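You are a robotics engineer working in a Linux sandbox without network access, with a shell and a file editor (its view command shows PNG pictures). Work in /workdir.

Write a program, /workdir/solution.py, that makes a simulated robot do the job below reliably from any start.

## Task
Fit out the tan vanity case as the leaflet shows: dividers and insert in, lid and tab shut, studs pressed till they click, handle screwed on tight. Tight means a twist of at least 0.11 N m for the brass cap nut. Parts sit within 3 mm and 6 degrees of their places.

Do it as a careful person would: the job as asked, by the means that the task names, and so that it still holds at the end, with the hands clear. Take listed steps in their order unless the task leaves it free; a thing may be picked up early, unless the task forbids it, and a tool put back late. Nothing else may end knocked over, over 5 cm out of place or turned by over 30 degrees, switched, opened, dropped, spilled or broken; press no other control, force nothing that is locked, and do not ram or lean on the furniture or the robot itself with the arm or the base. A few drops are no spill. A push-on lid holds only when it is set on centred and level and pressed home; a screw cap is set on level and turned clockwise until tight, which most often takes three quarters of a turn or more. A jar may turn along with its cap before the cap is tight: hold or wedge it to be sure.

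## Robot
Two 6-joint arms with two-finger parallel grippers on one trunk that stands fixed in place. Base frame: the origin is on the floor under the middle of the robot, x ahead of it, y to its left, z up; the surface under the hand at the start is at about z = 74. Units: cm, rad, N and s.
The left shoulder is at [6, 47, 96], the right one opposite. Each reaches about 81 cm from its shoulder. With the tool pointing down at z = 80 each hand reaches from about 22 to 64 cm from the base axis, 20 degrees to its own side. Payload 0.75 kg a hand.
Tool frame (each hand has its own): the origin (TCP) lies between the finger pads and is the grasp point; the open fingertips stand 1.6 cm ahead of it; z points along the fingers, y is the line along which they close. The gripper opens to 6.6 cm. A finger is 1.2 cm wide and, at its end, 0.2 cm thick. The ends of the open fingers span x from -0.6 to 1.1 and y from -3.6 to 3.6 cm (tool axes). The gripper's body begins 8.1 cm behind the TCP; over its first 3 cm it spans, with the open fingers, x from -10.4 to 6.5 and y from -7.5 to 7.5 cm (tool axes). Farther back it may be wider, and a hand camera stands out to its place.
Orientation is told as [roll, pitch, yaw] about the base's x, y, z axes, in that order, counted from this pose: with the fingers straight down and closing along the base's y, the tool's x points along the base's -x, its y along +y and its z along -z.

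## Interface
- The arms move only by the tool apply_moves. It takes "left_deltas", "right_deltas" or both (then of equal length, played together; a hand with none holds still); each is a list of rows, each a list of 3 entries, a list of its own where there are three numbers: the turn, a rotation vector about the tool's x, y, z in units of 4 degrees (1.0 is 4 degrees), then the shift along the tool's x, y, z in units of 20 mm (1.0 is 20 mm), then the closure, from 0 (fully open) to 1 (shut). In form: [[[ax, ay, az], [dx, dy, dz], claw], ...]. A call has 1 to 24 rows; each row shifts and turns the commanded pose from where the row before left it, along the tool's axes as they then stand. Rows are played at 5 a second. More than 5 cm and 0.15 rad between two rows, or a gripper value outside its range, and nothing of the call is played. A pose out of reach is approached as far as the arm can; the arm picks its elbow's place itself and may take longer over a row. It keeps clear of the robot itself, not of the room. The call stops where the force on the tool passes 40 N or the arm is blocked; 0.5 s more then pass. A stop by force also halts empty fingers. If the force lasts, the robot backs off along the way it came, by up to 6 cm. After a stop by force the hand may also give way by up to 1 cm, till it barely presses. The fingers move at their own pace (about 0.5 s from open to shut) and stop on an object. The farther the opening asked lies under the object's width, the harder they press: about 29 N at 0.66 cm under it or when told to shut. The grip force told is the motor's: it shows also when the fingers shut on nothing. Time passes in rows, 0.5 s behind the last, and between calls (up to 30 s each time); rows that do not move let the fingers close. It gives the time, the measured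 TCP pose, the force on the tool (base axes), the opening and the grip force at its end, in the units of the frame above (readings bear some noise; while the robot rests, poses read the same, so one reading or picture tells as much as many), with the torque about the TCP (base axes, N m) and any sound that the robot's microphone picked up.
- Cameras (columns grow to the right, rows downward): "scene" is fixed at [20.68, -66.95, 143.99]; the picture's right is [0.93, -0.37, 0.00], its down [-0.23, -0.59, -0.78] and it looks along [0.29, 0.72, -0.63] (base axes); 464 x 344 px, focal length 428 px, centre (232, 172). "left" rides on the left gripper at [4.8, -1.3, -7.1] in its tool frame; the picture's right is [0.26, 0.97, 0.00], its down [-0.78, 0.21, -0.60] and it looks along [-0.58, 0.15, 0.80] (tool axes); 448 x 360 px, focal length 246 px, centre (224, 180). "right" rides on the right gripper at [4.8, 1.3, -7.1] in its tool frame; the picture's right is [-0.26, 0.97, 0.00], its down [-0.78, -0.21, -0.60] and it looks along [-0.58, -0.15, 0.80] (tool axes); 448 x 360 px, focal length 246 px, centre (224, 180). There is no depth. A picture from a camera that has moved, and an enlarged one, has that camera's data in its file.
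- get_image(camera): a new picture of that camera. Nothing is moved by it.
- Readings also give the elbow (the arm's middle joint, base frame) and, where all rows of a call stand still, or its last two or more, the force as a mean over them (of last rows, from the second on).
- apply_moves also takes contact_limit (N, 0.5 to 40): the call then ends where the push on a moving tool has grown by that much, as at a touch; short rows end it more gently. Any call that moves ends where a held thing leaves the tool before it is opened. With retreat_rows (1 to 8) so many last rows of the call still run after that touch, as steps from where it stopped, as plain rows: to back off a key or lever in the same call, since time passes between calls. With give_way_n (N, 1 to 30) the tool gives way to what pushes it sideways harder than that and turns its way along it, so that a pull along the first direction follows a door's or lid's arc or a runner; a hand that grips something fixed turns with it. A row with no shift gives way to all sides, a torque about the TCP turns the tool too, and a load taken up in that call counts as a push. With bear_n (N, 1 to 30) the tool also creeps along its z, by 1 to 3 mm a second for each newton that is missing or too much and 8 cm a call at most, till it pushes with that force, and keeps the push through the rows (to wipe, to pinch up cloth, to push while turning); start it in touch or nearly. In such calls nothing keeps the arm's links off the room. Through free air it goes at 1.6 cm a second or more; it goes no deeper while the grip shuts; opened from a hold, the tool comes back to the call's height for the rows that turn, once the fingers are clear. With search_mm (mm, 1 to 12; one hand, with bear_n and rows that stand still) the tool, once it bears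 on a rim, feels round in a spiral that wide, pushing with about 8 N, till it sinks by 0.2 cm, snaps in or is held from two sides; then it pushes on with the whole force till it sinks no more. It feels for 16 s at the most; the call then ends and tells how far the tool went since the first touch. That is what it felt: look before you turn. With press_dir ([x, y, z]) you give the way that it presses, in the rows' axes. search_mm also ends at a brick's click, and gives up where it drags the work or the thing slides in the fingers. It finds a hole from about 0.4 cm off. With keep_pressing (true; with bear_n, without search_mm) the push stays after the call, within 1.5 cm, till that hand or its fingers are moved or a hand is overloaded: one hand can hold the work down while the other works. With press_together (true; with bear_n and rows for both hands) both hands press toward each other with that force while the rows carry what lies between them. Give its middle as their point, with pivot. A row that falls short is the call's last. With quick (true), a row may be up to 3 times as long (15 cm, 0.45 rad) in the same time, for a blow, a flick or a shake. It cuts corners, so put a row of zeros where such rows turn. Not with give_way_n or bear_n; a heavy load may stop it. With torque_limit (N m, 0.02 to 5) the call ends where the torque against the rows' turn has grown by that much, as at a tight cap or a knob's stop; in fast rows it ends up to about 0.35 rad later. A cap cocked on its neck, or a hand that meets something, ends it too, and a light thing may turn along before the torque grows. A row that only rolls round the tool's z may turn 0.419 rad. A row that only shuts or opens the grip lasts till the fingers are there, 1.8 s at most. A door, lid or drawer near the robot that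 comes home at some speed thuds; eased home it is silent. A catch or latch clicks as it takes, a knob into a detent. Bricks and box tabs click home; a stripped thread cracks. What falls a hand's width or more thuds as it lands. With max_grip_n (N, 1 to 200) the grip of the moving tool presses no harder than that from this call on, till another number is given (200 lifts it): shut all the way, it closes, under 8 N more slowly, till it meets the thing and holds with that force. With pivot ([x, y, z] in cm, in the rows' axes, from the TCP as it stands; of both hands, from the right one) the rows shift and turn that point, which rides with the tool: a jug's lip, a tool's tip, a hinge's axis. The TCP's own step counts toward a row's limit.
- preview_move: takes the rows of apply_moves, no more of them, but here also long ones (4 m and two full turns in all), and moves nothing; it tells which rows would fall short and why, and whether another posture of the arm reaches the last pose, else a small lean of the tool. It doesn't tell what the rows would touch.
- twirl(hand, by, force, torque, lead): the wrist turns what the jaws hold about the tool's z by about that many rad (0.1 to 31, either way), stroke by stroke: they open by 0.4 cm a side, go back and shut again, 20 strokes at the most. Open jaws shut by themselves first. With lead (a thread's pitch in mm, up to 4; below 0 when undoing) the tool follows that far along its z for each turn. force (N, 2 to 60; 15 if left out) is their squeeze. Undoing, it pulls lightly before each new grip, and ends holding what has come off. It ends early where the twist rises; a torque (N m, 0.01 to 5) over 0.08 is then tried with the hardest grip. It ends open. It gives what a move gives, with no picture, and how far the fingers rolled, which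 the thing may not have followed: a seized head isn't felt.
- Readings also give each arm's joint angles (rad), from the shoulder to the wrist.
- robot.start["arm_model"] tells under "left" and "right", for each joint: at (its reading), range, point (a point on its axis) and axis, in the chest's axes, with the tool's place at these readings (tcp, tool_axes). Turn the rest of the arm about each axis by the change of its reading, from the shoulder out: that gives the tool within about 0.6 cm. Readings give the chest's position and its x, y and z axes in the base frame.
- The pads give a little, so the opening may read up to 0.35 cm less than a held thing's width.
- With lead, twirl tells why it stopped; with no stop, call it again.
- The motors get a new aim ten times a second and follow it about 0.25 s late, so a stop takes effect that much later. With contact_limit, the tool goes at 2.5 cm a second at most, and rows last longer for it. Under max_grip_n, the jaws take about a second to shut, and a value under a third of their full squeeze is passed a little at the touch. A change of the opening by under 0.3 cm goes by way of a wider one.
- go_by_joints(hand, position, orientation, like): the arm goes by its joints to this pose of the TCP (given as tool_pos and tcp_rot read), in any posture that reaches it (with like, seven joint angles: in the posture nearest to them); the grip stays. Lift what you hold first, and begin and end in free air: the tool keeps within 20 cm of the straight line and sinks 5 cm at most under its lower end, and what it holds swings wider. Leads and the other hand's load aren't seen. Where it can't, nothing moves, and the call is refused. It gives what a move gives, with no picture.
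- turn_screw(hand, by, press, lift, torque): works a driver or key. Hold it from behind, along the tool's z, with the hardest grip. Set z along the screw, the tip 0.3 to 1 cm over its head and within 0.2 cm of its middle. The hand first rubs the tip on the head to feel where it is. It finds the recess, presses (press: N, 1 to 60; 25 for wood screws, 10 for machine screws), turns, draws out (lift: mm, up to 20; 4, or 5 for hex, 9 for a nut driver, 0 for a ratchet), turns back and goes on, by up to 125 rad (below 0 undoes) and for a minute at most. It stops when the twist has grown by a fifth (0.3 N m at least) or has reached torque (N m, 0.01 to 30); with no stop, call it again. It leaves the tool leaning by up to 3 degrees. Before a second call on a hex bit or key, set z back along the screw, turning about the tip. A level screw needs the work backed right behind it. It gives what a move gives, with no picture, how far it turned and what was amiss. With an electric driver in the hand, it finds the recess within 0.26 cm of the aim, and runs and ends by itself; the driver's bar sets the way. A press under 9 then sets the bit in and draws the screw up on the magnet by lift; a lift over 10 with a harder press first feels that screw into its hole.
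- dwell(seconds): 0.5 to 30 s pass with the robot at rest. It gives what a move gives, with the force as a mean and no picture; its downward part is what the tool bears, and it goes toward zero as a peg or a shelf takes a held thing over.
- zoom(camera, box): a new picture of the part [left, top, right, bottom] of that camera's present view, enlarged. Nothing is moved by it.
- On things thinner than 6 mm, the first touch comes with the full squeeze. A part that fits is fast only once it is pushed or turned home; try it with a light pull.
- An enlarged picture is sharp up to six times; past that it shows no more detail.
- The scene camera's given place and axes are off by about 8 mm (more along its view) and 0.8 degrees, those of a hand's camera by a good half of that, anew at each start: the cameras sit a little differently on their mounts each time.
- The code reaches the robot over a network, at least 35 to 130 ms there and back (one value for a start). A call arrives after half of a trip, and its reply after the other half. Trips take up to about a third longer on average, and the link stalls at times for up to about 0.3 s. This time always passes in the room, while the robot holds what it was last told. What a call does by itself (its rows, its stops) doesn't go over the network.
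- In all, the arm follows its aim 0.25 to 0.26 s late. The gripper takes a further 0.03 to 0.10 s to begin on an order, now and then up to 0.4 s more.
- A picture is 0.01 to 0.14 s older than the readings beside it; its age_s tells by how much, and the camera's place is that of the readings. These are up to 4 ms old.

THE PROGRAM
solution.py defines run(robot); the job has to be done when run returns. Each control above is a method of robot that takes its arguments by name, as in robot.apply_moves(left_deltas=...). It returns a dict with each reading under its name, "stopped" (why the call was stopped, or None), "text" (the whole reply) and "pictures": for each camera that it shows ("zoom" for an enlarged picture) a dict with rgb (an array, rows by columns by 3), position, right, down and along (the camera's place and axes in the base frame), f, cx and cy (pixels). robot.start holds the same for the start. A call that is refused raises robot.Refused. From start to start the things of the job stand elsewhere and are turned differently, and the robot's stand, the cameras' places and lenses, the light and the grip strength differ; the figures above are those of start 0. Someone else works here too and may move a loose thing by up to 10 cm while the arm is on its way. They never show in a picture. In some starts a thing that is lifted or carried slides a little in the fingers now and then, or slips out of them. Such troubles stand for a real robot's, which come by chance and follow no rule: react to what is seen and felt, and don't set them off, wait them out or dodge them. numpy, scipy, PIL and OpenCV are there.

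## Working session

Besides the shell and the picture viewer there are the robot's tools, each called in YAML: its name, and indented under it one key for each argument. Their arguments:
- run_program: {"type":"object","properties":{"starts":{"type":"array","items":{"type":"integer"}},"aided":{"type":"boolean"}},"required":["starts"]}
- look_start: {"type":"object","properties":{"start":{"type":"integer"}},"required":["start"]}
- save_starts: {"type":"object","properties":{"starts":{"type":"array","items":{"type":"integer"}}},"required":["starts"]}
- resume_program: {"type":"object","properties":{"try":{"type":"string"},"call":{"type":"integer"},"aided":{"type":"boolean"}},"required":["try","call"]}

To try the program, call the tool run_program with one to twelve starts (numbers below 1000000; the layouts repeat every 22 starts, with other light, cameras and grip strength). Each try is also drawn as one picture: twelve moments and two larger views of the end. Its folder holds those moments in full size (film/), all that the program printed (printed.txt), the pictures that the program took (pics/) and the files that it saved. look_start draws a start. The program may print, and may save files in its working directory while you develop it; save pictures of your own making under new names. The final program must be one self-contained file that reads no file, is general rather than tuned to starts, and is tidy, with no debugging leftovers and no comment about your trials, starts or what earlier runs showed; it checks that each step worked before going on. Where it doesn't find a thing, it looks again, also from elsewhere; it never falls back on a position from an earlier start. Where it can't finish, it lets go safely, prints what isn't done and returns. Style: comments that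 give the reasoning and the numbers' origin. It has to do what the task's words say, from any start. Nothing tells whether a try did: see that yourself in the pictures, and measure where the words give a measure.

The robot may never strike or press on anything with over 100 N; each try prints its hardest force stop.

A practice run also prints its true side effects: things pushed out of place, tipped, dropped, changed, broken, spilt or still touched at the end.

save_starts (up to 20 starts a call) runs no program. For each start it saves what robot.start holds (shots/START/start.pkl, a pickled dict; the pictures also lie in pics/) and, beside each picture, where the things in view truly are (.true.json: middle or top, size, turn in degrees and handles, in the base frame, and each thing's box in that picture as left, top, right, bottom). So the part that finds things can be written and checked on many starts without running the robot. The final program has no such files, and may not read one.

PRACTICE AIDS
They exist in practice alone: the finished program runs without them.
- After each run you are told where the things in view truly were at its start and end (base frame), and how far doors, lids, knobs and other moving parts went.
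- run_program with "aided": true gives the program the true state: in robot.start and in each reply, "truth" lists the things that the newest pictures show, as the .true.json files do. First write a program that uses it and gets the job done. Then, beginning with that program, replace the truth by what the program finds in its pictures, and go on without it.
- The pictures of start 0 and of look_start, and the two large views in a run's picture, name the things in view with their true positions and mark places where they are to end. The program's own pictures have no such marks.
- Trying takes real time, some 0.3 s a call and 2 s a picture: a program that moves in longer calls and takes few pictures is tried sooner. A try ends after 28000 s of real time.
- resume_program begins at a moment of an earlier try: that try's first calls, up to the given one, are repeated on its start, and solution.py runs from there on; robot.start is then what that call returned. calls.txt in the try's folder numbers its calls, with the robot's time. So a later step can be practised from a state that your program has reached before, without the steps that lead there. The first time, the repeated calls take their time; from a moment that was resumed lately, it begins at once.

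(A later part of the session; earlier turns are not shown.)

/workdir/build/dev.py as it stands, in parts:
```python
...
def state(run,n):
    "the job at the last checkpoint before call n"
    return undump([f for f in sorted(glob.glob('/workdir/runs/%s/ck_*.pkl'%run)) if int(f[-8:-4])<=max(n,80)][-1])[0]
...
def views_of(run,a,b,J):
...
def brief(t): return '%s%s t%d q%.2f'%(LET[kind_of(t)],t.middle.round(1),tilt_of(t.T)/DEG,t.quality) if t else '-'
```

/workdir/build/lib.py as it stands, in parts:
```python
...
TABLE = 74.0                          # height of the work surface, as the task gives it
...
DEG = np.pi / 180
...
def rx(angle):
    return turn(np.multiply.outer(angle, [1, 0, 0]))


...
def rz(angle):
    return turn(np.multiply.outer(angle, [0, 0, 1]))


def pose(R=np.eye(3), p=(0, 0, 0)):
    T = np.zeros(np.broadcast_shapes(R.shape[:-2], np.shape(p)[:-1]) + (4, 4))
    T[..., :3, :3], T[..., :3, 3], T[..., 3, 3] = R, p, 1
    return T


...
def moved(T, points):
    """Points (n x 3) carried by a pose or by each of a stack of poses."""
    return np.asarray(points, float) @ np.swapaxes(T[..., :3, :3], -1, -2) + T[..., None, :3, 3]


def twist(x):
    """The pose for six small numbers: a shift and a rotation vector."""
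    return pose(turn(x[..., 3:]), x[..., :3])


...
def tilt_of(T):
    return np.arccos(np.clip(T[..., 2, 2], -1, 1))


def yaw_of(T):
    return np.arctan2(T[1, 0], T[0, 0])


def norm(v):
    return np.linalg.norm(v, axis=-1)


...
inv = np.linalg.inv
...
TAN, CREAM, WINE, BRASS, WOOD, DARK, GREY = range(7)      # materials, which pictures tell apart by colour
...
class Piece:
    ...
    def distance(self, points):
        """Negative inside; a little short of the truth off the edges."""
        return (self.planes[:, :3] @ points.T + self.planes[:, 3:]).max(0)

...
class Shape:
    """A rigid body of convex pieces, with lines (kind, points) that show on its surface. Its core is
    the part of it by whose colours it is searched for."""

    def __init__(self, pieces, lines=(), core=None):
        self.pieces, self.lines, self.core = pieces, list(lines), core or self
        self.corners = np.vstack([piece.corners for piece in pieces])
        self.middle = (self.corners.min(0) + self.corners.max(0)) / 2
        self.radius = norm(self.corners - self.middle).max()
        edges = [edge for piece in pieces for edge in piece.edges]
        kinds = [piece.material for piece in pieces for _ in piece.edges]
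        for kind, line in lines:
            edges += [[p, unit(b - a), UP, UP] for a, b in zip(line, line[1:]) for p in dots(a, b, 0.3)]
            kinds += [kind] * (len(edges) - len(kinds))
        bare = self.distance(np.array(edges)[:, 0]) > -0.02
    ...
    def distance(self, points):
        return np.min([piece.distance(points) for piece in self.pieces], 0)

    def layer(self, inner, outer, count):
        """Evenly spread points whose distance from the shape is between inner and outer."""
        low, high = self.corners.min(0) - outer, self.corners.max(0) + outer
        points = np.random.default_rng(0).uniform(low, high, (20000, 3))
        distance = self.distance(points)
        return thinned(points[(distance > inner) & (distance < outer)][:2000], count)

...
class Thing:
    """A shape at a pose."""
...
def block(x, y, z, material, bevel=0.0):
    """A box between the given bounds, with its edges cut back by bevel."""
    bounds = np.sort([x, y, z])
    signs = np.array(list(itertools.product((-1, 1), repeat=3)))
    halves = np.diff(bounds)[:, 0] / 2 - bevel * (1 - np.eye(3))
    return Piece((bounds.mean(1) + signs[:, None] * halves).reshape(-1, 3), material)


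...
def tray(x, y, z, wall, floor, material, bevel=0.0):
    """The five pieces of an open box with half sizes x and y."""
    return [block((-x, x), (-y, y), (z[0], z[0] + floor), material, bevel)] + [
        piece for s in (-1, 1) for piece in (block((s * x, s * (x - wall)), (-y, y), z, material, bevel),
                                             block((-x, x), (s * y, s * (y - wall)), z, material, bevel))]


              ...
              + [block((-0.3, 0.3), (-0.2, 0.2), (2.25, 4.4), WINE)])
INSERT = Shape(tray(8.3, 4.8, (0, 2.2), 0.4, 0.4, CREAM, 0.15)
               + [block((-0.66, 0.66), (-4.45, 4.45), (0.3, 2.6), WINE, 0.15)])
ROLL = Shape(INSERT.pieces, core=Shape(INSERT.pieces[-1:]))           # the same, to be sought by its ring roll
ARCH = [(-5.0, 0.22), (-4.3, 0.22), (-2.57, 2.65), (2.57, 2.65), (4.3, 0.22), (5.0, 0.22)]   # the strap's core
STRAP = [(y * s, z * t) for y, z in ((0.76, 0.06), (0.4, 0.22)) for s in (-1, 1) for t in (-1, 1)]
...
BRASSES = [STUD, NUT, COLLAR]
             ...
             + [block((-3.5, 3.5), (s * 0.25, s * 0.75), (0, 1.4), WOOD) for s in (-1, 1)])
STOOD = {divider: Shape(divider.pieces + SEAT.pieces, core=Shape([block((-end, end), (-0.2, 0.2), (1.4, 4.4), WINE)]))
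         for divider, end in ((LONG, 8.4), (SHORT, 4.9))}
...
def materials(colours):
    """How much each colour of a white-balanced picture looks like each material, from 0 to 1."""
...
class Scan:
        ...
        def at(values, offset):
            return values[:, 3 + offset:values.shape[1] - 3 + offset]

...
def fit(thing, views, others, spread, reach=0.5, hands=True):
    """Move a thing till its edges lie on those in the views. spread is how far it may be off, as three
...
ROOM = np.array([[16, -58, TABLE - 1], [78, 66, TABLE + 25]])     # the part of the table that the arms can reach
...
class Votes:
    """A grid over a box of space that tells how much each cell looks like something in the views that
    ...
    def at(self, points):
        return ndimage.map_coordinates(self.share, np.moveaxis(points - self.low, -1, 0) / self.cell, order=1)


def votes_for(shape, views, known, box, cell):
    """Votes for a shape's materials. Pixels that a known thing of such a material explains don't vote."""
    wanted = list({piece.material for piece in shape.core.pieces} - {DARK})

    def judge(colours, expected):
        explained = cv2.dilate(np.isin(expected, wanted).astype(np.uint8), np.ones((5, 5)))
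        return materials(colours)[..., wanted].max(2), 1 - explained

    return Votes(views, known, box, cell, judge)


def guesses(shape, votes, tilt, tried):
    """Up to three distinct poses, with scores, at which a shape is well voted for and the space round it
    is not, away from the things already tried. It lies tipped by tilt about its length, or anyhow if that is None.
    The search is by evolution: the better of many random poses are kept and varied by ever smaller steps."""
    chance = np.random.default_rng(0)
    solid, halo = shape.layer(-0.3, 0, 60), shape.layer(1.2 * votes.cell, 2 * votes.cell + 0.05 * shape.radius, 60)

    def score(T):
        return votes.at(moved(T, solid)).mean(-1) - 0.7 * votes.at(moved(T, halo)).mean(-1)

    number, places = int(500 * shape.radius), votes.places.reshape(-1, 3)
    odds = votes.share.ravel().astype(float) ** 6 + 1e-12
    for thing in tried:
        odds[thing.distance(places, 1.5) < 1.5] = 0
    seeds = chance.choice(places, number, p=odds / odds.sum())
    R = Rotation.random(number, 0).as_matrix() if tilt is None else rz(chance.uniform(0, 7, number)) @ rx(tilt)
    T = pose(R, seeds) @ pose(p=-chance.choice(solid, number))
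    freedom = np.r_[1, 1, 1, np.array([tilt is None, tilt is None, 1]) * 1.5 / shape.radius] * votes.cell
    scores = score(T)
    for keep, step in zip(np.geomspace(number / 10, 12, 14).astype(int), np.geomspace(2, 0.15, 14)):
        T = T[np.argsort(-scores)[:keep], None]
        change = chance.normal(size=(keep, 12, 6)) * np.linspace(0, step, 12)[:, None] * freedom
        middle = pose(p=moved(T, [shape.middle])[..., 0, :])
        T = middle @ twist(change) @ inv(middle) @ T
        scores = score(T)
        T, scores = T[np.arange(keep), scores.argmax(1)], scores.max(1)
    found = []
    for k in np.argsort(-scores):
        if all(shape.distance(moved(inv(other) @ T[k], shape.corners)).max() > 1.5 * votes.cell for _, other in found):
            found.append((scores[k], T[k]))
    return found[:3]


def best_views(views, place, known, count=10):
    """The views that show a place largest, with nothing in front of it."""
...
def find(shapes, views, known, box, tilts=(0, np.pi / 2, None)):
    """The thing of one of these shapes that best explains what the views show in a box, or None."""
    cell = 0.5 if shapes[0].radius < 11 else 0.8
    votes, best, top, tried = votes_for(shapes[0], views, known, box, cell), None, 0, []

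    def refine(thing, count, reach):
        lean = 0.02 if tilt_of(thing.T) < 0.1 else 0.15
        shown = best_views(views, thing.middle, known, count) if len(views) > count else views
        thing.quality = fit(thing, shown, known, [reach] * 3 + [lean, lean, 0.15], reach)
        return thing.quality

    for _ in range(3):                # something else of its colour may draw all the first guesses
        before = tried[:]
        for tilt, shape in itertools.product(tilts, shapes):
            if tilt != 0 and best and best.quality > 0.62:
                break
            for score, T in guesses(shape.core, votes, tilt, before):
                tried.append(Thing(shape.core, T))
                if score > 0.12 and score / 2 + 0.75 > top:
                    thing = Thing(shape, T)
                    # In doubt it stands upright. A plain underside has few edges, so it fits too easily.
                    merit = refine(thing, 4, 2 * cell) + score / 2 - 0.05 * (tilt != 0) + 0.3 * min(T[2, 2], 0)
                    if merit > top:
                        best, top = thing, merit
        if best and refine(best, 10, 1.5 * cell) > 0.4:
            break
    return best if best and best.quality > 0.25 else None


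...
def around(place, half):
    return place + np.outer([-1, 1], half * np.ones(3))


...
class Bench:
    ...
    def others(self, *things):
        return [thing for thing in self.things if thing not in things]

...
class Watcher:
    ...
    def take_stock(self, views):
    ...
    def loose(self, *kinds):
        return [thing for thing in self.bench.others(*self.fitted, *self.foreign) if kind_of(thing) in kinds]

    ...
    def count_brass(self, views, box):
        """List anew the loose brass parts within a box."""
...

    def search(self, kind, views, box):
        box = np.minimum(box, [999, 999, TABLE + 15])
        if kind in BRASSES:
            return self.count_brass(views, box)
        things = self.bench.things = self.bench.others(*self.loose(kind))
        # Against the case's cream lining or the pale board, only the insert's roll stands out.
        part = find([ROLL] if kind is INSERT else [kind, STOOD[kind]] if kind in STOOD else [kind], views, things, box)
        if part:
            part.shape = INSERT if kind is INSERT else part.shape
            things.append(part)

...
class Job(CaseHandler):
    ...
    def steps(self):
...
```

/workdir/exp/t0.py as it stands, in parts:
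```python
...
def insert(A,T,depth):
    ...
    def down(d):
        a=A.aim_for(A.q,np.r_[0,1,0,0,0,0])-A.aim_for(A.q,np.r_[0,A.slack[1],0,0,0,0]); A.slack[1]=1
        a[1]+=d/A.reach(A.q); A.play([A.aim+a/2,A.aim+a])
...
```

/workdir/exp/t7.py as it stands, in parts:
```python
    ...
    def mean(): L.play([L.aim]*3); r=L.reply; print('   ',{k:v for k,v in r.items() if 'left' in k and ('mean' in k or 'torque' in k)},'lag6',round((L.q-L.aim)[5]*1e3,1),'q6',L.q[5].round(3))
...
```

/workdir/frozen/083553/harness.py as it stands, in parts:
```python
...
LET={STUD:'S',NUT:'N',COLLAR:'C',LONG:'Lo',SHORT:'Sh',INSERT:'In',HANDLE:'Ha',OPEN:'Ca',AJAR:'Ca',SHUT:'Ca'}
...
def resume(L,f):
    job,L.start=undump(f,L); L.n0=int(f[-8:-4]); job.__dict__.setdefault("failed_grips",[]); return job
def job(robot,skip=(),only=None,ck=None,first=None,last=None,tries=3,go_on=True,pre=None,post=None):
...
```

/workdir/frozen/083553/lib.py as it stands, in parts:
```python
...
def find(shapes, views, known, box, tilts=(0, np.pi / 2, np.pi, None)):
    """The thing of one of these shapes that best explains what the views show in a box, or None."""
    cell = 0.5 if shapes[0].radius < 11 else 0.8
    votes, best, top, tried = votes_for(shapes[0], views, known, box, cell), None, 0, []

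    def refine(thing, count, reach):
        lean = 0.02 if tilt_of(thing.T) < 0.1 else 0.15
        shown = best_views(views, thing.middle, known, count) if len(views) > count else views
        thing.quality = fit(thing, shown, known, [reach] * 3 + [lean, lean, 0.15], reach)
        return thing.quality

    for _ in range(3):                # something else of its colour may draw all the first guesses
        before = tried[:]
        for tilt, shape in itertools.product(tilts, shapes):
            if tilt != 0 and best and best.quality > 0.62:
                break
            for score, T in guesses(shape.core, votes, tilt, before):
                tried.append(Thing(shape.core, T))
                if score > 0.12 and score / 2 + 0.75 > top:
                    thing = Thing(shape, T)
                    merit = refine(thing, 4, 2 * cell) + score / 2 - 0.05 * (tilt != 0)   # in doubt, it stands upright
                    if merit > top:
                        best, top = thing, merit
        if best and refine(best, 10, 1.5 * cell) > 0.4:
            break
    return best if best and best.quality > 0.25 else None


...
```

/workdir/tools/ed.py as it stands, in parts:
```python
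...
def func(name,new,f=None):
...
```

View /workdir/tmp/m.png

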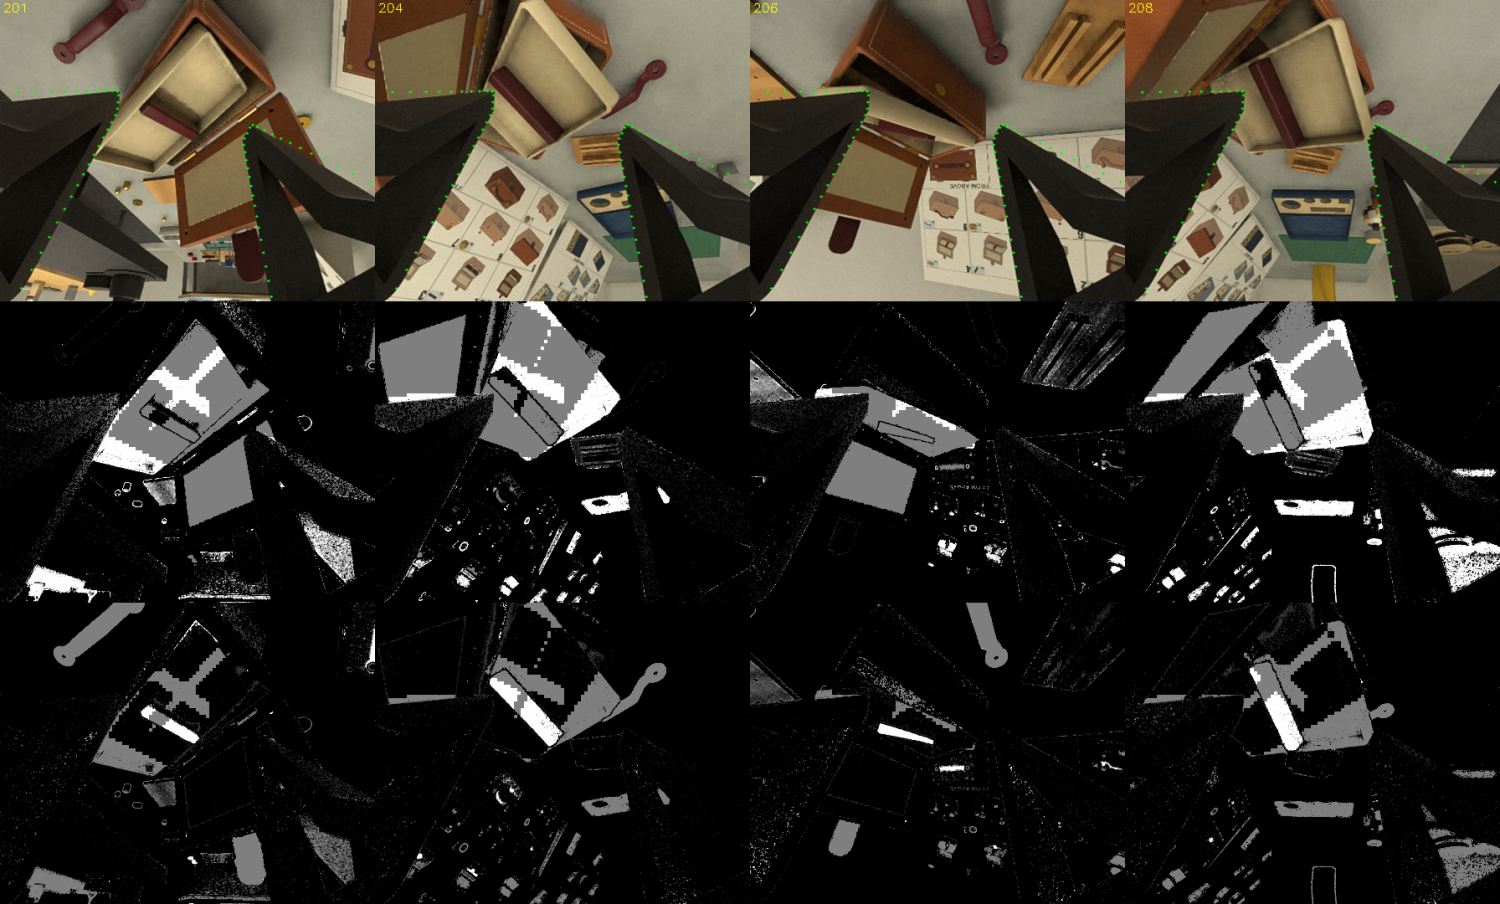

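```bash
cd /workdir; grep -n "\.core\|core=" src/*; cat > tmp/e.py <<'E'
import sys; sys.path.insert(0,'/workdir/tools'); from ed import *
sub('''    """A rigid body of convex pieces, with lines (kind, points) that show on its surface. Its core is
    the part of it by whose colours it is searched for."""

    def __init__(self, pieces, lines=(), core=None):
        self.pieces, self.lines, self.core = pieces, list(lines), core or self
''','''    """A rigid body of convex pieces, with lines (kind, points) that show on its surface. Its cores are
    the parts of it that are searched for, each by its own colours."""

    def __init__(self, pieces, lines=(), cores=()):
        self.pieces, self.lines, self.cores = pieces, list(lines), [Shape(core) for core in cores] or [self]
''')
sub('''ROLL = Shape(INSERT.pieces, core=Shape(INSERT.pieces[-1:]))           # the same, to be sought by its ring roll
''','')
sub('''INSERT = Shape(tray(8.3, 4.8, (0, 2.2), 0.4, 0.4, CREAM, 0.15)
               + [block((-0.66, 0.66), (-4.45, 4.45), (0.3, 2.6), WINE, 0.15)])
''','''TRAY, ROLL = tray(8.3, 4.8, (0, 2.2), 0.4, 0.4, CREAM, 0.15), [block((-0.66, 0.66), (-4.45, 4.45), (0.3, 2.6), WINE, 0.15)]
INSERT = Shape(TRAY + ROLL, cores=[TRAY, ROLL])
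''')
sub('core=Shape([block((-end, end), (-0.2, 0.2), (1.4, 4.4), WINE)]))','cores=[[block((-end, end), (-0.2, 0.2), (1.4, 4.4), WINE)]])')
sub('for piece in shape.core.pieces} - {DARK})','for piece in shape.pieces} - {DARK})')
func('guesses','''def guesses(shape, votes, tilt, tried):
    """Up to three distinct poses, with scores, at which a shape's cores are well voted for and the space round them
    is not, away from the things already tried. It lies tipped by tilt about its length, or anyhow if that is None.
    The search is by evolution: the better of many random poses are kept and varied by ever smaller steps."""
    chance, cell = np.random.default_rng(0), votes[0].cell
    solids = [core.layer(-0.3, 0, 60) for core in shape.cores]
    halos = [core.layer(1.2 * cell, 2 * cell + 0.05 * core.radius, 60) for core in shape.cores]

    def score(T):
        return np.mean([poll.at(moved(T, solid)).mean(-1) - 0.7 * poll.at(moved(T, halo)).mean(-1)
                        for poll, solid, halo in zip(votes, solids, halos)], 0)

    number, places = int(500 * shape.radius), votes[-1].places.reshape(-1, 3)
    odds = votes[-1].share.ravel().astype(float) ** 6 + 1e-12
    for thing in tried:
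        odds[thing.distance(places, 1.5) < 1.5] = 0
    seeds = chance.choice(places, number, p=odds / odds.sum())
    R = Rotation.random(number, 0).as_matrix() if tilt is None else rz(chance.uniform(0, 7, number)) @ rx(tilt)
    T = pose(R, seeds) @ pose(p=-chance.choice(solids[-1], number))
    freedom = np.r_[1, 1, 1, np.array([tilt is None, tilt is None, 1]) * 1.5 / shape.radius] * cell
    scores = score(T)
    for keep, step in zip(np.geomspace(number / 10, 12, 14).astype(int), np.geomspace(2, 0.15, 14)):
        T = T[np.argsort(-scores)[:keep], None]
        change = chance.normal(size=(keep, 12, 6)) * np.linspace(0, step, 12)[:, None] * freedom
        middle = pose(p=moved(T, [shape.cores[-1].middle])[..., 0, :])
        T = middle @ twist(change) @ inv(middle) @ T
        scores = score(T)
        T, scores = T[np.arange(keep), scores.argmax(1)], scores.max(1)
    found, core = [], shape.cores[0]
    for k in np.argsort(-scores):
        if all(core.distance(moved(inv(other) @ T[k], core.corners)).max() > 1.5 * cell for _, other in found):
            found.append((scores[k], T[k]))
    return found[:3]
''')
sub('''    votes, best, top, tried = votes_for(shapes[0], views, known, box, cell), None, 0, []
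''','''    votes, best, top, tried = [votes_for(core, views, known, box, cell) for core in shapes[0].cores], None, 0, []
''')
sub('''guesses(shape.core, votes, tilt, before):
                tried.append(Thing(shape.core, T))''','''guesses(shape, votes, tilt, before):
                tried.append(Thing(shape.cores[-1], T))''')
func('search','''    def search(self, kind, views, box):
        box = np.minimum(box, [999, 999, TABLE + 15])
        if kind in BRASSES:
            return self.count_brass(views, box)
        things = self.bench.things = self.bench.others(*self.loose(kind))
        things += filter(None, [find([kind, STOOD[kind]] if kind in STOOD else [kind], views, things, box)])
''')
E
python tmp/e.py; tools/mk; cd build;  cat > ../tmp/a.py <<'E'
from dev import *
run='037_start53'
J=state(run,190); V=views_of(run,200,208,J)
things=J.bench.others(*J.loose(INSERT))
def vf(mode):
  def votes_for(shape, views, known, box, cell):
    wanted = list({piece.material for piece in shape.pieces} - {DARK})
    def judge(colours, expected):
        explained = cv2.dilate(np.isin(expected, wanted).astype(np.uint8), np.ones((5, 5)))
        like=materials(colours)[..., wanted].max(2)
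        return [(like,1-explained),(like,1-explained*like),(like*(1-.5*explained),1+0*like)][mode]
    return Votes(views, known, box, cell, judge)
  return votes_for
for mode in range(3):
  for place in [(50,27),(45,25)]:
    p=np.r_[place,TABLE+2]; box=np.minimum(np.c_[around(p,22)[:,:2],ROOM[:,2]],[999,999,TABLE+15])
    votes=[vf(mode)(c,V,things,box,0.5) for c in INSERT.cores]
    for tilt in (0,None):
        for s,T in guesses(INSERT,votes,tilt,[]):
            t=Thing(INSERT,T); m=t.middle; a=tilt_of(T)/DEG; lean=0.02 if tilt_of(T)<.1 else .15
            q=fit(t,V,things,[1]*3+[lean,lean,.15],1.0); print(mode,tilt,'%.2f'%s,m,'t%.0f y%.0f'%(a,yaw_of(T)/DEG),'-> q%.2f'%q,t.middle,'t%.0f'%(tilt_of(t.T)/DEG))
    print()
E
python - < ../tmp/a.py
```

```text
src/40_shapes.py:42:    def __init__(self, pieces, lines=(), core=None):
src/40_shapes.py:43:        self.pieces, self.lines, self.core = pieces, list(lines), core or self
src/45_kit.py:25:ROLL = Shape(INSERT.pieces, core=Shape(INSERT.pieces[-1:]))           # the same, to be sought by its ring roll
src/45_kit.py:43:STOOD = {divider: Shape(divider.pieces + SEAT.pieces, core=Shape([block((-end, end), (-0.2, 0.2), (1.4, 4.4), WINE)]))
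src/55_find.py:40:    wanted = list({piece.material for piece in shape.core.pieces} - {DARK})
src/55_find.py:108:            for score, T in guesses(shape.core, votes, tilt, before):
src/55_find.py:109:                tried.append(Thing(shape.core, T))
0 0 0.28 [51.83 29.05 81.9 ] t0 y8 -> q0.13 [51.88 29.63 81.78] t2
0 None 0.32 [51.4  28.78 82.86] t34 y-157 -> q0.53 [51.4  28.57 82.76] t28
0 None 0.31 [51.35 31.02 82.74] t92 y5 -> q0.11 [51.49 30.05 83.05] t99
0 None 0.31 [51.28 30.42 82.79] t92 y-161 -> q0.07 [51.5  30.89 82.74] t91

0 0 0.28 [51.83 29.05 81.91] t0 y8 -> q0.13 [51.87 29.69 81.8 ] t2
0 None 0.31 [51.8  31.06 81.9 ] t93 y1 -> q0.11 [51.71 30.2  82.59] t95
0 None 0.31 [51.5  32.14 82.11] t117 y-7 -> q0.11 [51.11 32.09 81.61] t115
0 None 0.31 [51.52 30.78 82.52] t94 y-180 -> q0.11 [51.25 30.3  81.97] t90

1 0 0.25 [51.48 29.05 83.03] t0 y12 -> q0.11 [51.2  28.42 83.44] t3
1 None 0.31 [51.36 28.72 82.82] t30 y-152 -> q0.55 [51.39 28.57 82.76] t29
1 None 0.31 [51.47 28.73 82.88] t25 y-153 -> q0.55 [51.39 28.57 82.76] t29
1 None 0.30 [51.18 28.57 83.03] t35 y28 -> q0.55 [51.39 28.57 82.77] t29

1 0 0.25 [51.46 29.05 83.04] t0 y12 -> q0.11 [51.19 28.42 83.45] t2
1 None 0.30 [51.41 28.68 83.  ] t28 y-152 -> q0.55 [51.39 28.57 82.76] t29
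1 None 0.29 [51.52 28.93 83.38] t175 y-162 -> q0.19 [51.82 28.63 82.66] t166
1 None 0.29 [51.54 28.68 83.57] t172 y-160 -> q0.26 [51.47 28.64 82.63] t162

2 0 0.26 [51.5  29.15 82.7 ] t0 y11 -> q0.11 [51.17 28.39 83.51] t3
2 None 0.31 [51.32 28.58 83.1 ] t27 y27 -> q0.52 [51.4  28.58 82.75] t28
2 None 0.31 [51.44 28.49 83.29] t153 y30 -> q0.54 [51.27 28.7  82.32] t151
2 None 0.31 [51.46 28.72 82.86] t33 y-157 -> q0.55 [51.39 28.57 82.77] t29

2 0 0.26 [51.5  29.14 82.73] t0 y11 -> q0.11 [51.19 28.42 83.46] t3
2 None 0.32 [51.43 28.46 82.76] t27 y-152 -> q0.52 [51.4  28.58 82.75] t28
2 None 0.31 [51.3  28.53 83.12] t30 y28 -> q0.55 [51.39 28.57 82.76] t29
2 None 0.30 [51.34 28.6  83.06] t27 y27 -> q0.52 [51.4  28.58 82.75] t28
```

```bash
cd /workdir; cat > tmp/e.py <<'E'
import sys; sys.path.insert(0,'/workdir/tools'); from ed import *
sub('''        explained = cv2.dilate(np.isin(expected, wanted).astype(np.uint8), np.ones((5, 5)))
        return materials(colours)[..., wanted].max(2), 1 - explained
''','''        like = materials(colours)[..., wanted].max(2)
        return like, 1 - like * cv2.dilate(np.isin(expected, wanted).astype(np.uint8), np.ones((5, 5)))
''')
sub('''                    # In doubt it stands upright. A plain underside has few edges, so it fits too easily.
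                    merit = refine(thing, 4, 2 * cell) + score / 2 - 0.05 * (tilt != 0) + 0.3 * min(T[2, 2], 0)
''','''                    merit = refine(thing, 4, 2 * cell) + score / 2 - 0.05 * (tilt != 0)   # in doubt, it stands upright
''')
sub('''    R = Rotation.random(number, 0).as_matrix() if tilt is None else rz(chance.uniform(0, 7, number)) @ rx(tilt)
''','''    heading, spin = rz(chance.uniform(0, 7, (2, number)))
    R = heading @ (rx(np.arccos(chance.random(number))) @ spin if tilt is None else rx(tilt))
''')
sub('It lies tipped by tilt about its length, or anyhow if that is None.\n    The search','It lies tipped by tilt about its length; if that is None, any way but\n    upside down. The search')
E
python tmp/e.py; tools/mk; cat tools/two; cd build; cat > ../tmp/reg.py <<'E'
from dev import *
import copy
runs=['033_start%d'%s for s in range(12,22)]+['037_start%d'%s for s in range(44,56)]
for run in runs[int(os.environ.get('K',0))::2]:
    J=state(run,80); old=[(t.shape,t.T.copy(),t.quality,t.middle) for t in J.bench.things]
    V=views_of(run,1,74,J); t0=time.time(); J.missed={}
    J.take_stock(V); out=[]
    for s,T,q,m in old:
        c=[t for t in J.bench.things if t.shape is s and norm(t.middle-m)<0.3]
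        if not c: out.append('LOST %s%s q%.2f'%(LET.get(s,'D'),m.round(1),q))
    for t in J.bench.things:
        if not any(t.shape is s and norm(t.middle-m)<0.3 for s,T,q,m in old): out.append('NEW '+brief(t))
    print(run,'%.0fs'%(time.time()-t0),[brief(x) for x in J.loose(INSERT)],out,flush=True)
E
export OMP_NUM_THREADS=1 OPENBLAS_NUM_THREADS=1; K=0 python - < ../tmp/reg.py & K=1 python - < ../tmp/reg.py; wait
```

```text
#!/bin/bash
cd /workdir; tools/mk; cd build; export OMP_NUM_THREADS=1 OPENBLAS_NUM_THREADS=1
K=0 python - <../tools/$1.py > ../tmp/b0 2>&1 &  K=1 python - <../tools/$1.py > ../tmp/b1 2>&1; wait; cat ../tmp/b0 ../tmp/b1
033_start12 22s ['In[33.6 11.7 75.4] t1 q0.66'] ['LOST N[ 58.3 -30.1  75.1] q0.46', 'NEW N[ 58.5 -30.1  74.7] t3 q0.33', 'NEW N[ 58.3 -22.8  74.5] t88 q0.30']
033_start13 30s ['In[24.3  9.4 75.3] t0 q0.65'] []
033_start14 31s ['In[26.1 12.6 75.3] t0 q0.61'] ['LOST N[ 51.9 -28.3  75.1] q0.44', 'NEW N[ 52.1 -28.4  74.7] t0 q0.39']
033_start15 34s ['In[25.9 13.1 75.3] t0 q0.66'] ['LOST N[ 52.7 -23.4  75.2] q0.47', 'LOST N[47.5 18.8 76.5] q0.72', 'LOST C[ 42.5 -58.4  76. ] q0.31', 'NEW N[ 52.9 -23.4  74.9] t1 q0.43', 'NEW C[47.1 18.  76.1] t38 q0.42']
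033_start16 27s ['In[27.8 11.8 75.3] t0 q0.66'] []
033_start17 30s ['In[29.6  6.5 75.3] t0 q0.68'] ['LOST N[ 51.9 -33.8  75.2] q0.49', 'LOST N[ 51.8 -40.9  75.2] q0.46', 'NEW N[ 52.  -33.8  74.8] t4 q0.42', 'NEW N[ 51.9 -40.8  74.8] t2 q0.39']
033_start18 27s ['In[28.7 25.  75.4] t0 q0.65'] ['LOST N[ 53.1 -20.3  75.2] q0.43', 'LOST S[53.  25.8 75.1] q0.36', 'NEW N[ 53.3 -20.2  74.8] t0 q0.34', 'NEW S[53.1 24.9 75.6] t0 q0.33']
033_start19 28s ['In[27.5 17.9 75.1] t1 q0.46'] ['LOST C[47.9 12.6 75.6] q0.35', 'LOST C[48.5 14.3 75.5] q0.32']
033_start20 33s ['In[28.1  9.1 75.3] t0 q0.65'] ['LOST N[ 52.5 -45.8  74.7] q0.41', 'NEW S[ 52.7 -45.4  74.3] t1 q0.34']
033_start21 42s ['In[42.7 21.1 75.2] t0 q0.68'] ['LOST N[ 52.6 -30.8  75.2] q0.49', 'LOST N[ 52.7 -23.8  75.3] q0.52', 'LOST S[ 43.7 -59.9  75.3] q0.32', 'NEW N[ 52.8 -30.8  74.9] t2 q0.43', 'NEW N[ 52.8 -23.8  75. ] t1 q0.44', 'NEW S[ 32.7 -56.8  76. ] t121 q0.34']
037_start44 32s ['In[35.6  4.2 75.2] t1 q0.68'] ['LOST N[ 57.8 -40.3  74.4] q0.50', 'NEW N[ 57.9 -40.4  74.7] t1 q0.47']
037_start45 35s ['In[29.1 17.8 75.3] t0 q0.61'] ['LOST C[ 42.2 -58.6  75.9] q0.38', 'LOST C[ 32.9 -55.1  76.5] q0.35', 'NEW C[ 42.2 -58.3  76.3] t57 q0.35', 'NEW S[ 31.9 -56.7  75.9] t164 q0.34']
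037_start46 34s ['In[36.  17.7 75.4] t0 q0.58'] ['LOST S[ 38.1 -58.1  75.6] q0.31', 'NEW N[ 56.9 -18.2  75.1] t71 q0.39']
037_start47 32s ['In[36.8  2.6 75.4] t1 q0.56'] ['LOST N[ 51.8 -33.6  75. ] q0.37']
037_start48 37s ['In[27.9 -5.  75.4] t0 q0.66'] ['LOST S[ 52.2 -43.9  73.8] q0.34', 'NEW N[ 51.4 -50.7  75. ] t109 q0.45']
037_start49 29s ['In[31.   9.4 75.3] t0 q0.68'] ['NEW N[ 52.9 -35.3  74.8] t1 q0.33']
037_start50 37s ['In[27.1 20.7 75.3] t0 q0.64'] ['LOST C[ 43.1 -58.4  75.5] q0.32', 'LOST S[ 32.6 -56.6  75.6] q0.33']
037_start51 40s ['In[32.2  9.8 75.3] t0 q0.65'] ['LOST N[ 57.5 -23.6  74.4] q0.34', 'LOST S[ 42.1 -56.5  75.8] q0.36', 'NEW N[ 57.6 -23.4  74.7] t0 q0.34']
037_start52 33s ['In[26.8  2.5 75.4] t1 q0.66'] []
037_start53 35s ['In[32.4 20.4 75.3] t0 q0.62'] ['NEW S[ 43.4 -57.5  76.1] t160 q0.30']
037_start54 27s ['In[28.6 16.1 75.3] t0 q0.68'] ['NEW C[28.3 66.  77.1] t26 q0.45', 'NEW C[27.7 64.2 77.6] t34 q0.31']
037_start55 31s ['In[29.3 22.9 75.3] t0 q0.68'] ['LOST C[54.6 24.4 74.4] q0.63', 'LOST N[54.4 23.2 75.5] q0.61', 'NEW C[54.4 23.  75.5] t2 q0.60', 'NEW C[54.7 23.9 73.9] t0 q0.45']
```

```bash
cd /workdir/build; cat > ../tmp/reg2.py <<'E'
from dev import *
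def vf(mode):
  def votes_for(shape, views, known, box, cell):
    wanted = list({piece.material for piece in shape.pieces} - {DARK})
    def judge(colours, expected):
        explained = cv2.dilate(np.isin(expected, wanted).astype(np.uint8), np.ones((5, 5)))
        like=materials(colours)[..., wanted].max(2)
        return [(like,1-explained),(like,1-explained*like)][mode]
    return Votes(views, known, box, cell, judge)
  return votes_for
K=int(os.environ['K']); lib.votes_for=vf(K)
for run in ['033_start15','033_start18','033_start19','037_start55']:
    J=state(run,80); 
    if K==0: print('old',run,[brief(t) for t in J.loose(*BRASSES) if t.middle[1]>-12])
    V=views_of(run,1,74,J); J.take_stock(V)
    print(K,run,len(V),[brief(t) for t in J.loose(*BRASSES) if t.middle[1]>-12],flush=True)
E
export OMP_NUM_THREADS=1 OPENBLAS_NUM_THREADS=1; K=0 python - < ../tmp/reg2.py >../tmp/b0 & K=1 python - < ../tmp/reg2.py > ../tmp/b1; wait; cat ../tmp/b0 ../tmp/b1 | sort -k2,2 -s; grep -n -E "relay|: " ../runs/037_start55/out.txt | cut -c1-150
```

```text
old 033_start15 ['C[49.7 -4.4 75.3] t1 q0.60', 'N[62.6  7.9 75. ] t0 q0.87', 'C[45.1  0.6 75.3] t2 q0.59', 'N[40.3  0.5 76.1] t1 q0.72', 'S[50.9 14.2 74.8] t0 q0.44', 'S[24.6 -3.6 74.9] t1 q0.76', 'S[51.8  6.5 74.8] t1 q0.59', 'N[47.5 18.8 76.5] t90 q0.72']
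0 033_start15 36 ['C[49.7 -4.4 75.3] t1 q0.59', 'N[62.6  7.9 75. ] t1 q0.87', 'C[45.1  0.6 75.4] t2 q0.59', 'N[40.3  0.6 76.1] t1 q0.69', 'S[50.9 14.1 74.7] t0 q0.44', 'S[24.6 -3.6 74.9] t1 q0.76', 'S[51.8  6.4 74.8] t1 q0.57', 'C[47.1 18.  76.1] t38 q0.42']
1 033_start15 36 ['C[49.7 -4.4 75.3] t1 q0.59', 'N[62.6  7.9 75. ] t1 q0.87', 'C[45.1  0.6 75.4] t2 q0.59', 'N[40.3  0.6 76.1] t1 q0.70', 'S[50.9 14.1 74.7] t0 q0.44', 'S[24.6 -3.6 74.9] t1 q0.76', 'S[51.8  6.4 74.8] t1 q0.58', 'C[47.1 18.  76.1] t38 q0.42']
old 033_start18 ['C[50.  -5.6 74.3] t3 q0.58', 'N[27.7 12.  75.2] t1 q0.78', 'C[25.8 38.4 74.3] t1 q0.64', 'S[27.5  7.6 74.9] t1 q0.73', 'S[53.  25.8 75.1] t118 q0.36', 'S[26.2 -2.6 74.8] t0 q0.76', 'S[64.1 16.6 74.9] t0 q0.76', 'N[47.7 -4.7 74.8] t86 q0.72']
0 033_start18 36 ['C[50.  -5.6 74.3] t3 q0.57', 'N[27.7 12.  75.1] t1 q0.78', 'C[25.8 38.4 74.3] t1 q0.64', 'S[27.5  7.6 74.9] t1 q0.71', 'S[26.2 -2.6 74.8] t0 q0.74', 'S[64.1 16.5 74.9] t0 q0.75', 'S[53.1 24.9 75.6] t0 q0.33', 'N[47.7 -4.7 74.8] t87 q0.65']
1 033_start18 36 ['C[50.  -5.6 74.3] t3 q0.57', 'N[27.7 12.  75.1] t1 q0.78', 'C[25.8 38.4 74.3] t1 q0.64', 'S[27.5  7.6 74.9] t1 q0.71', 'S[26.2 -2.6 74.8] t0 q0.74', 'S[64.1 16.5 74.9] t0 q0.75', 'S[53.1 24.9 75.6] t0 q0.33', 'N[47.7 -4.7 74.8] t87 q0.65']
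old 033_start19 ['N[26.3  2.3 75. ] t0 q0.86', 'C[34.8 -1.2 74.3] t1 q0.63', 'S[62.3 11.4 74.8] t0 q0.76', 'S[41.4 -2.4 74.9] t0 q0.79', 'S[52.2 -2.4 74.9] t1 q0.82', 'C[47.9 12.6 75.6] t34 q0.35', 'C[48.5 14.3 75.5] t34 q0.32']
0 033_start19 36 ['N[26.3  2.3 75.1] t0 q0.86', 'C[34.8 -1.2 74.3] t1 q0.63', 'S[62.3 11.3 74.8] t0 q0.76', 'S[41.4 -2.4 74.8] t0 q0.80', 'S[52.2 -2.4 74.9] t1 q0.82']
1 033_start19 36 ['N[26.3  2.3 75.1] t0 q0.86', 'C[34.8 -1.2 74.3] t1 q0.63', 'S[62.3 11.3 74.8] t0 q0.76', 'S[41.4 -2.4 74.8] t0 q0.80', 'S[52.2 -2.4 74.9] t1 q0.82']
old 037_start55 ['N[23.6  6.7 75. ] t0 q0.90', 'C[52.6 36.3 74.3] t1 q0.66', 'N[39.8  0.3 76. ] t0 q0.82', 'S[44.5 38.  74.8] t1 q0.78', 'S[63.9 13.4 74.9] t1 q0.76', 'C[54.6 24.4 74.4] t0 q0.63', 'N[54.4 23.2 75.5] t0 q0.61', 'S[43.2 -7.  74.5] t5 q0.68', 'S[58.8 13.6 74.9] t0 q0.82']
0 037_start55 36 ['N[23.6  6.7 75. ] t0 q0.90', 'C[52.5 36.3 74.3] t2 q0.65', 'N[39.8  0.3 76. ] t0 q0.81', 'S[44.5 38.  74.9] t0 q0.78', 'S[63.9 13.4 74.8] t1 q0.76', 'S[43.3 -7.  74.4] t5 q0.67', 'S[58.8 13.6 74.9] t0 q0.82', 'C[54.4 23.  75.5] t2 q0.60', 'C[54.6 24.4 74.4] t0 q0.57']
1 037_start55 36 ['N[23.6  6.7 75. ] t0 q0.90', 'C[52.5 36.3 74.3] t2 q0.65', 'N[39.8  0.3 76. ] t0 q0.81', 'S[44.5 38.  74.9] t0 q0.78', 'S[63.9 13.4 74.8] t1 q0.76', 'S[43.3 -7.  74.5] t5 q0.67', 'S[58.8 13.6 74.9] t0 q0.82', 'C[54.4 23.  75.5] t2 q0.60', 'C[54.7 23.9 73.9] t0 q0.45']
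115:#285 484s relay right 46.11 [26 -4 75.67] 165.00 170.00
125:#313 533s relay right 27.64 [32 -6 75.02] 105.00 130.00
150:#378 636s relay right 9.72 [26 -2 74.69] 90.00 90.00
244:#627 1038s !! stopped in row 3 (left hand): the torque grew by the amount asked; the commanded pose is now the measured one 
```

```bash
cd /workdir; sed -i 's/job.__dict__.setdefault("failed_grips",\[\]); return job/job.__dict__.setdefault("failed_grips",[]); job.__dict__.setdefault("missed",{}); return job/' build/harness.py; time tools/fk 53 54 2>&1 | tail -20
```

```text
037_start53 stan divi 2 divi 2 inse 0 lid tab stud 0 stud 0 stud 0 stud 3 coll 0 coll 8 l11 1 hand 0 cap  0 cap  inf r6 0 | 946 s, cpu 18
037_start54 stan l2 divi 2 divi 2 inse 0 lid tab stud 0 stud 0 stud 3 stud inf r1 0 coll 0 coll 1 hand 0 cap  0 cap  inf r1 0 | 979 s, cpu 27
real	0m27.435s
user	0m43.163s
sys	0m1.541s
```

```bash
cd /workdir; tools/dev "tries=5,go_on=False,ck=['037_start54/ck_0074.pkl','037_start53/ck_0180.pkl'],last={54:1,53:4}[S]"
```

```text
/workdir/frozen/092711
```

resume_program:
  try: "037_start54"
  call: 74

```text
start 54: the program ran to its end; ended at 266 s after 68 calls; force stops 0; side effects: none; picture: runs/038_start54/film.png
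truly, at the start (base frame, cm): tan vanity case middle [54.3, 18.0, 77.9], turned 8.0 degrees; long divider middle [54.5, 40.9, 76.8], turned 23.0 degrees; short divider middle [56.2, 36.8, 76.8], turned 23.0 degrees; cream jewellery insert middle [28.5, 16.5, 75.3], turned -80.0 degrees; leather handle middle [35.9, 40.4, 75.5], turned -37.0 degrees; brass handle collar middle [45.4, 4.4, 74.3], turned 155.0 degrees; brass handle collar middle [39.6, 13.5, 74.3], turned -180.0 degrees; brass cap nut middle [26.8, -10.1, 75.0], turned -102.0 degrees; brass corner stud middle [40.6, 21.9, 74.8], turned -164.0 degrees; brass corner stud middle [42.9, -19.0, 74.8], turned 8.0 degrees; brass corner stud middle [55.6, 2.2, 74.8], turned -175.0 degrees; fittings board middle [40.5, -4.5, 74.5], turned -90.0 degrees; closing tab middle [53.0, 27.1, 94.7], turned to 85.0 degrees (shut 0.0, open 100.0); roller cheek middle [43.5, -23.5, 76.3], turned -90.0 degrees; vanity case lid middle [53.3, 25.4, 87.1], turned to 102.0 degrees (shut 0.0, open 102.0); brass bearing middle [52.5, -23.5, 74.8], turned -90.0 degrees
truly, at the end (base frame, cm): tan vanity case middle [46.0, 22.8, 77.9], turned -46.0 degrees; long divider middle [54.5, 40.9, 76.8], turned 23.0 degrees; short divider middle [56.2, 36.8, 76.8], turned 23.0 degrees; cream jewellery insert middle [28.5, 16.5, 75.3], turned -80.0 degrees; leather handle middle [35.9, 40.4, 75.5], turned -37.0 degrees; brass handle collar middle [45.4, 4.4, 74.3], turned 155.0 degrees; brass handle collar middle [39.6, 13.5, 74.3], turned -180.0 degrees; brass cap nut middle [26.8, -10.1, 75.0], turned -102.0 degrees; brass corner stud middle [27.7, 31.7, 74.7], turned -180.0 degrees; brass corner stud middle [42.9, -19.0,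 74.8], turned 8.0 degrees; brass corner stud middle [55.6, 2.2, 74.8], turned -175.0 degrees; closing tab middle [52.7, 29.1, 94.7], turned to 85.1 degrees (shut 0.0, open 100.0); trough lid middle [27.5, -40.8, 75.2], turned -90.0 degrees; vanity case lid middle [51.4, 27.9, 87.1], turned to 102.0 degrees (shut 0.0, open 102.0); brown oil bottle middle [30.8, 53.3, 77.3], turned -90.0 degrees; white paint trough middle [28.7, -29.5, 75.5], turned -90.0 degrees
truly, parts that move: closing tab turns from 0 (shut) to 100 (open) degrees: 85 at the start, 85 to 85.1 on the way, 85.1 at the end; vanity case lid turns from 0 (shut) to 102 (open) degrees: 102 at the start, 102 to 102 on the way, 102 at the end
```

resume_program:
  try: "037_start53"
  call: 180

```text
start 53: the program ran to its end; ended at 430 s after 60 calls; force stops 0; side effects: none; picture: runs/039_start53/film.png
truly, at the start (base frame, cm): tan vanity case middle [51.2, 23.0, 77.9], turned 13.0 degrees; long divider middle [50.3, 48.4, 76.8], turned -17.0 degrees; short divider middle [49.1, 44.2, 76.8], turned -17.0 degrees; cream jewellery insert middle [32.1, 20.1, 75.3], turned -87.0 degrees; leather handle middle [43.9, 36.6, 75.5], turned -165.0 degrees; brass handle collar middle [29.0, -4.2, 74.3], turned 164.0 degrees; brass handle collar middle [68.1, 16.0, 74.3], turned 144.0 degrees; brass cap nut middle [59.7, -2.6, 75.0], turned -148.0 degrees; brass corner stud middle [33.1, -14.6, 74.8], turned -102.0 degrees; brass corner stud middle [52.1, 13.1, 74.8], turned 104.0 degrees; brass corner stud middle [40.3, 12.3, 74.8], turned 49.0 degrees; closing tab middle [49.1, 32.0, 94.7], turned to 85.0 degrees (shut 0.0, open 100.0); vanity case lid middle [49.5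, 30.3, 87.1], turned to 102.0 degrees (shut 0.0, open 102.0); fittings board middle [45.5, 0.5, 74.5], turned -90.0 degrees; roller cheek middle [48.5, -18.5, 76.3], turned -90.0 degrees; white paint trough middle [33.7, -24.5, 75.5], turned -90.0 degrees
truly, at the end (base frame, cm): tan vanity case middle [52.2, 27.7, 77.9], turned -145.0 degrees; short divider middle [52.2, 27.8, 76.7], turned -56.0 degrees; cream jewellery insert middle [52.3, 27.7, 80.2], turned 35.0 degrees; leather handle middle [43.9, 36.6, 75.5], turned -165.0 degrees; brass handle collar middle [29.0, -4.2, 74.3], turned 164.0 degrees; brass handle collar middle [68.1, 16.0, 74.3], turned 144.0 degrees; brass corner stud middle [33.1, -14.6, 74.8], turned -102.0 degrees; brass corner stud middle [40.3, 12.3, 74.8], turned 49.0 degrees; trough lid middle [32.5, -35.8, 75.2], turned -90.0 degrees; red thumb nut middle [31.0, -51.5, 74.7], turned -90.0 degrees; black bearing keeper middle [39.5, -51.8, 75.8], turned -90.0 degrees; white paint trough middle [33.7, -24.5, 75.5], turned -90.0 degrees; roller base middle [46.2, -38.0, 78.0], turned -90.0 degrees; red thumb nut middle [31.0, -58.5, 74.7], turned -90.0 degrees; black bearing keeper middle [39.5, -58.2, 75.8], turned -90.0 degrees; divider stand middle [49.7, 46.3, 75.0], turned -107.0 degrees
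truly, parts that move: closing tab turns from 0 (shut) to 100 (open) degrees: 85 at the start, 85 to 85.4 on the way, 85.4 at the end; vanity case lid turns from 0 (shut) to 102 (open) degrees: 102 at the start, 102 to 102 on the way, 102 at the end
```

```bash
cd /workdir; ls -d runs/03[89]*; for r in runs/03[89]*/; do tools/o $(basename $r) | cut -c1-180; done
```

```text
runs/038_start54
runs/039_start53
#74 0s ===== 1 standing the case within reach cpu 1
#74 0s case move inf 4.12 Ca[46 22 77.9] y-36.0 t0 [-8.7 0.67 5.36] S[40.78 21.28 74.87] y0.0 t1
#78 113s confirm 0.68 S[40.81 21.27 74.89] y-0.1 t0
#78 113s there [np.float64(0.68)] S[40.81 21.27 74.89] y-0.1 t0
#78 113s relay left 2.21 [34 32 74] 0.00 20.00
#81 124s hover 0.02 [-0.06 0.14 -0 -0 -0 -0] S[40.8 21.28 74.89] y-0.1 t0
standing the case within reach: the stud is not where it was
#90 146s case move inf 4.16 Ca[46 22 77.9] y-48.0 t0 [-8.7 0.67 5.36] S[44.34 29.79 74.54] y0.0 t1
#94 172s confirm 0.68 S[44.38 29.8 74.61] y0.0 t1
#94 172s there [np.float64(0.65)] S[44.37 29.8 74.89] y0.0 t179
#94 172s relay left 17.67 [28 32 75.02] 105.00 140.00
#96 176s hover 0.58 [0.09 -0.06 0.05 0.2 -0.09 0] S[44.38 29.8 74.9] y0.0 t179
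#99 180s settle 1 [0.21 0.61 -0.1 0.07 0.18 -0]
#100 181s grip 1.26
#104 192s hold [0.54 0.5 0.47 0.47 0.09 0.13] [-0.27 0.14 -0.34] S[28.23 30.95 77.45] y-91.5 t105
#109 197s dip 4 0.50 [0.29 -0.04 0 0.31 -0.1 -0.12]
#113 202s case move inf 1.66 Ca[46 22 77.9] y-48.0 t0 [-8.7 0.67 5.36]
#118 220s case 0.64 [-0.34 0.06 0.65 -0.32 -0.31 -0.11] Ca[54.48 17.18 77.97] y7.1 t0
#120 224s hover 0.60 [-0.21 0.66 0.12 -0.13 -0.27 0.16] Ca[54.46 17.23 77.98] y7.3 t0
#126 231s settle 4 [-0.36 0.61 -0.97 -0.28 0.33 -0.13]
#127 232s grip 0.48
#132 247s down [0.26 -0.03 0.23] [0.2, -0.7, -1.0]
#133 248s down [0.22 -0 0.08] [-0.4, 0.6, -0.6]
#141 262s case 0.59 [-0.31 0.04 -1.47 -0.09 -0.17 0.02] Ca[46.26 22.13 77.95] y-47.3 t0
#141 262s ===== end cpu 33
#142 266s end cpu 33
#180 0s ===== 4 the insert cpu 1
#184 324s confirm 0.69 In[32.36 20.46 75.31] y-86.4 t0
#184 324s fetch 0.00 0.00
#186 326s hover 0.74 [0.37 0 -0.27 -0.23 -0.26 0.1] In[32.4 20.47 75.29] y-86.3 t0
#189 330s settle 1 [0.04 0.06 0.13 -0.16 -0.2 0.44]
#190 331s grip 1.32
#193 341s !! stopped in row 19 (left hand): the held thing left the tool; the commanded pose is now the measured one 
the insert: the left arm was stopped: stopped in row 19 (left hand): the held thing left the tool; the commanded pose is now the measured one
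#195 348s missed 1.26 [1.87 -30.87 1.41 3.4 -1.45 -2.08]
#199 353s case 0.47 [0.32 -1.04 -0.05 -0.02 -0.04 0.06] Ca[52.37 28.21 77.99] y-144.3 t0
#207 371s case move 1.98 -10.02 None None
#211 384s confirm 0.60 In[50.83 29.79 83.19] y21.1 t0
#211 384s fetch 0.00 0.00
#213 389s hover 0.62 [-0.47 0.05 -0.46 0.37 -0.34 0.24] In[50.78 29.79 83.15] y21.3 t0
#216 393s settle 1 [0.51 -0.02 0.26 -0.02 0.06 0.11]
#217 394s grip 1.32
#220 398s hold [0.53 0.46 0.43 0.45 0.34 0.1] [-0.01 -0.08 0.09] In[52.22 28.28 84.69] y35.7 t0
#222 401s settle 1 [-0.43 0.52 0.06 -0.02 -0.23 -0.07]
#227 408s worked 0.22 [1.04 1.91 2.12 0.38 -0.19 0.05] [-0.2, 1.1, 2.7]
#228 408s hold [0.51 0.46 0.42 0.41 0.32 0] [0.2 0.48 0.77] In[52.48 28.37 82.06] y35.5 t1
#230 411s worked 0.08 [0.33 1.15 0.83 -0.22 -0.18 0] [-6.9, 2.7, 1.3]
#231 411s hold [0.42 0.4 0.36 0.35 0.26 0.02] [-0.13 -0.39 -0.32] In[52.43 28.38 80.42] y35.7 t0
#239 426s case 0.68 [-0.18 2.1 0.05 0.1 0.05 -0.17] Ca[52.36 28.41 78] y-144.5 t0
#239 426s sits [0.47 0.48] [0.7 -0.75 0.51] 1.35 In[52.46 28.4 80.35] y35.4 t1
#239 426s ===== end cpu 11
#240 430s end cpu 11
```

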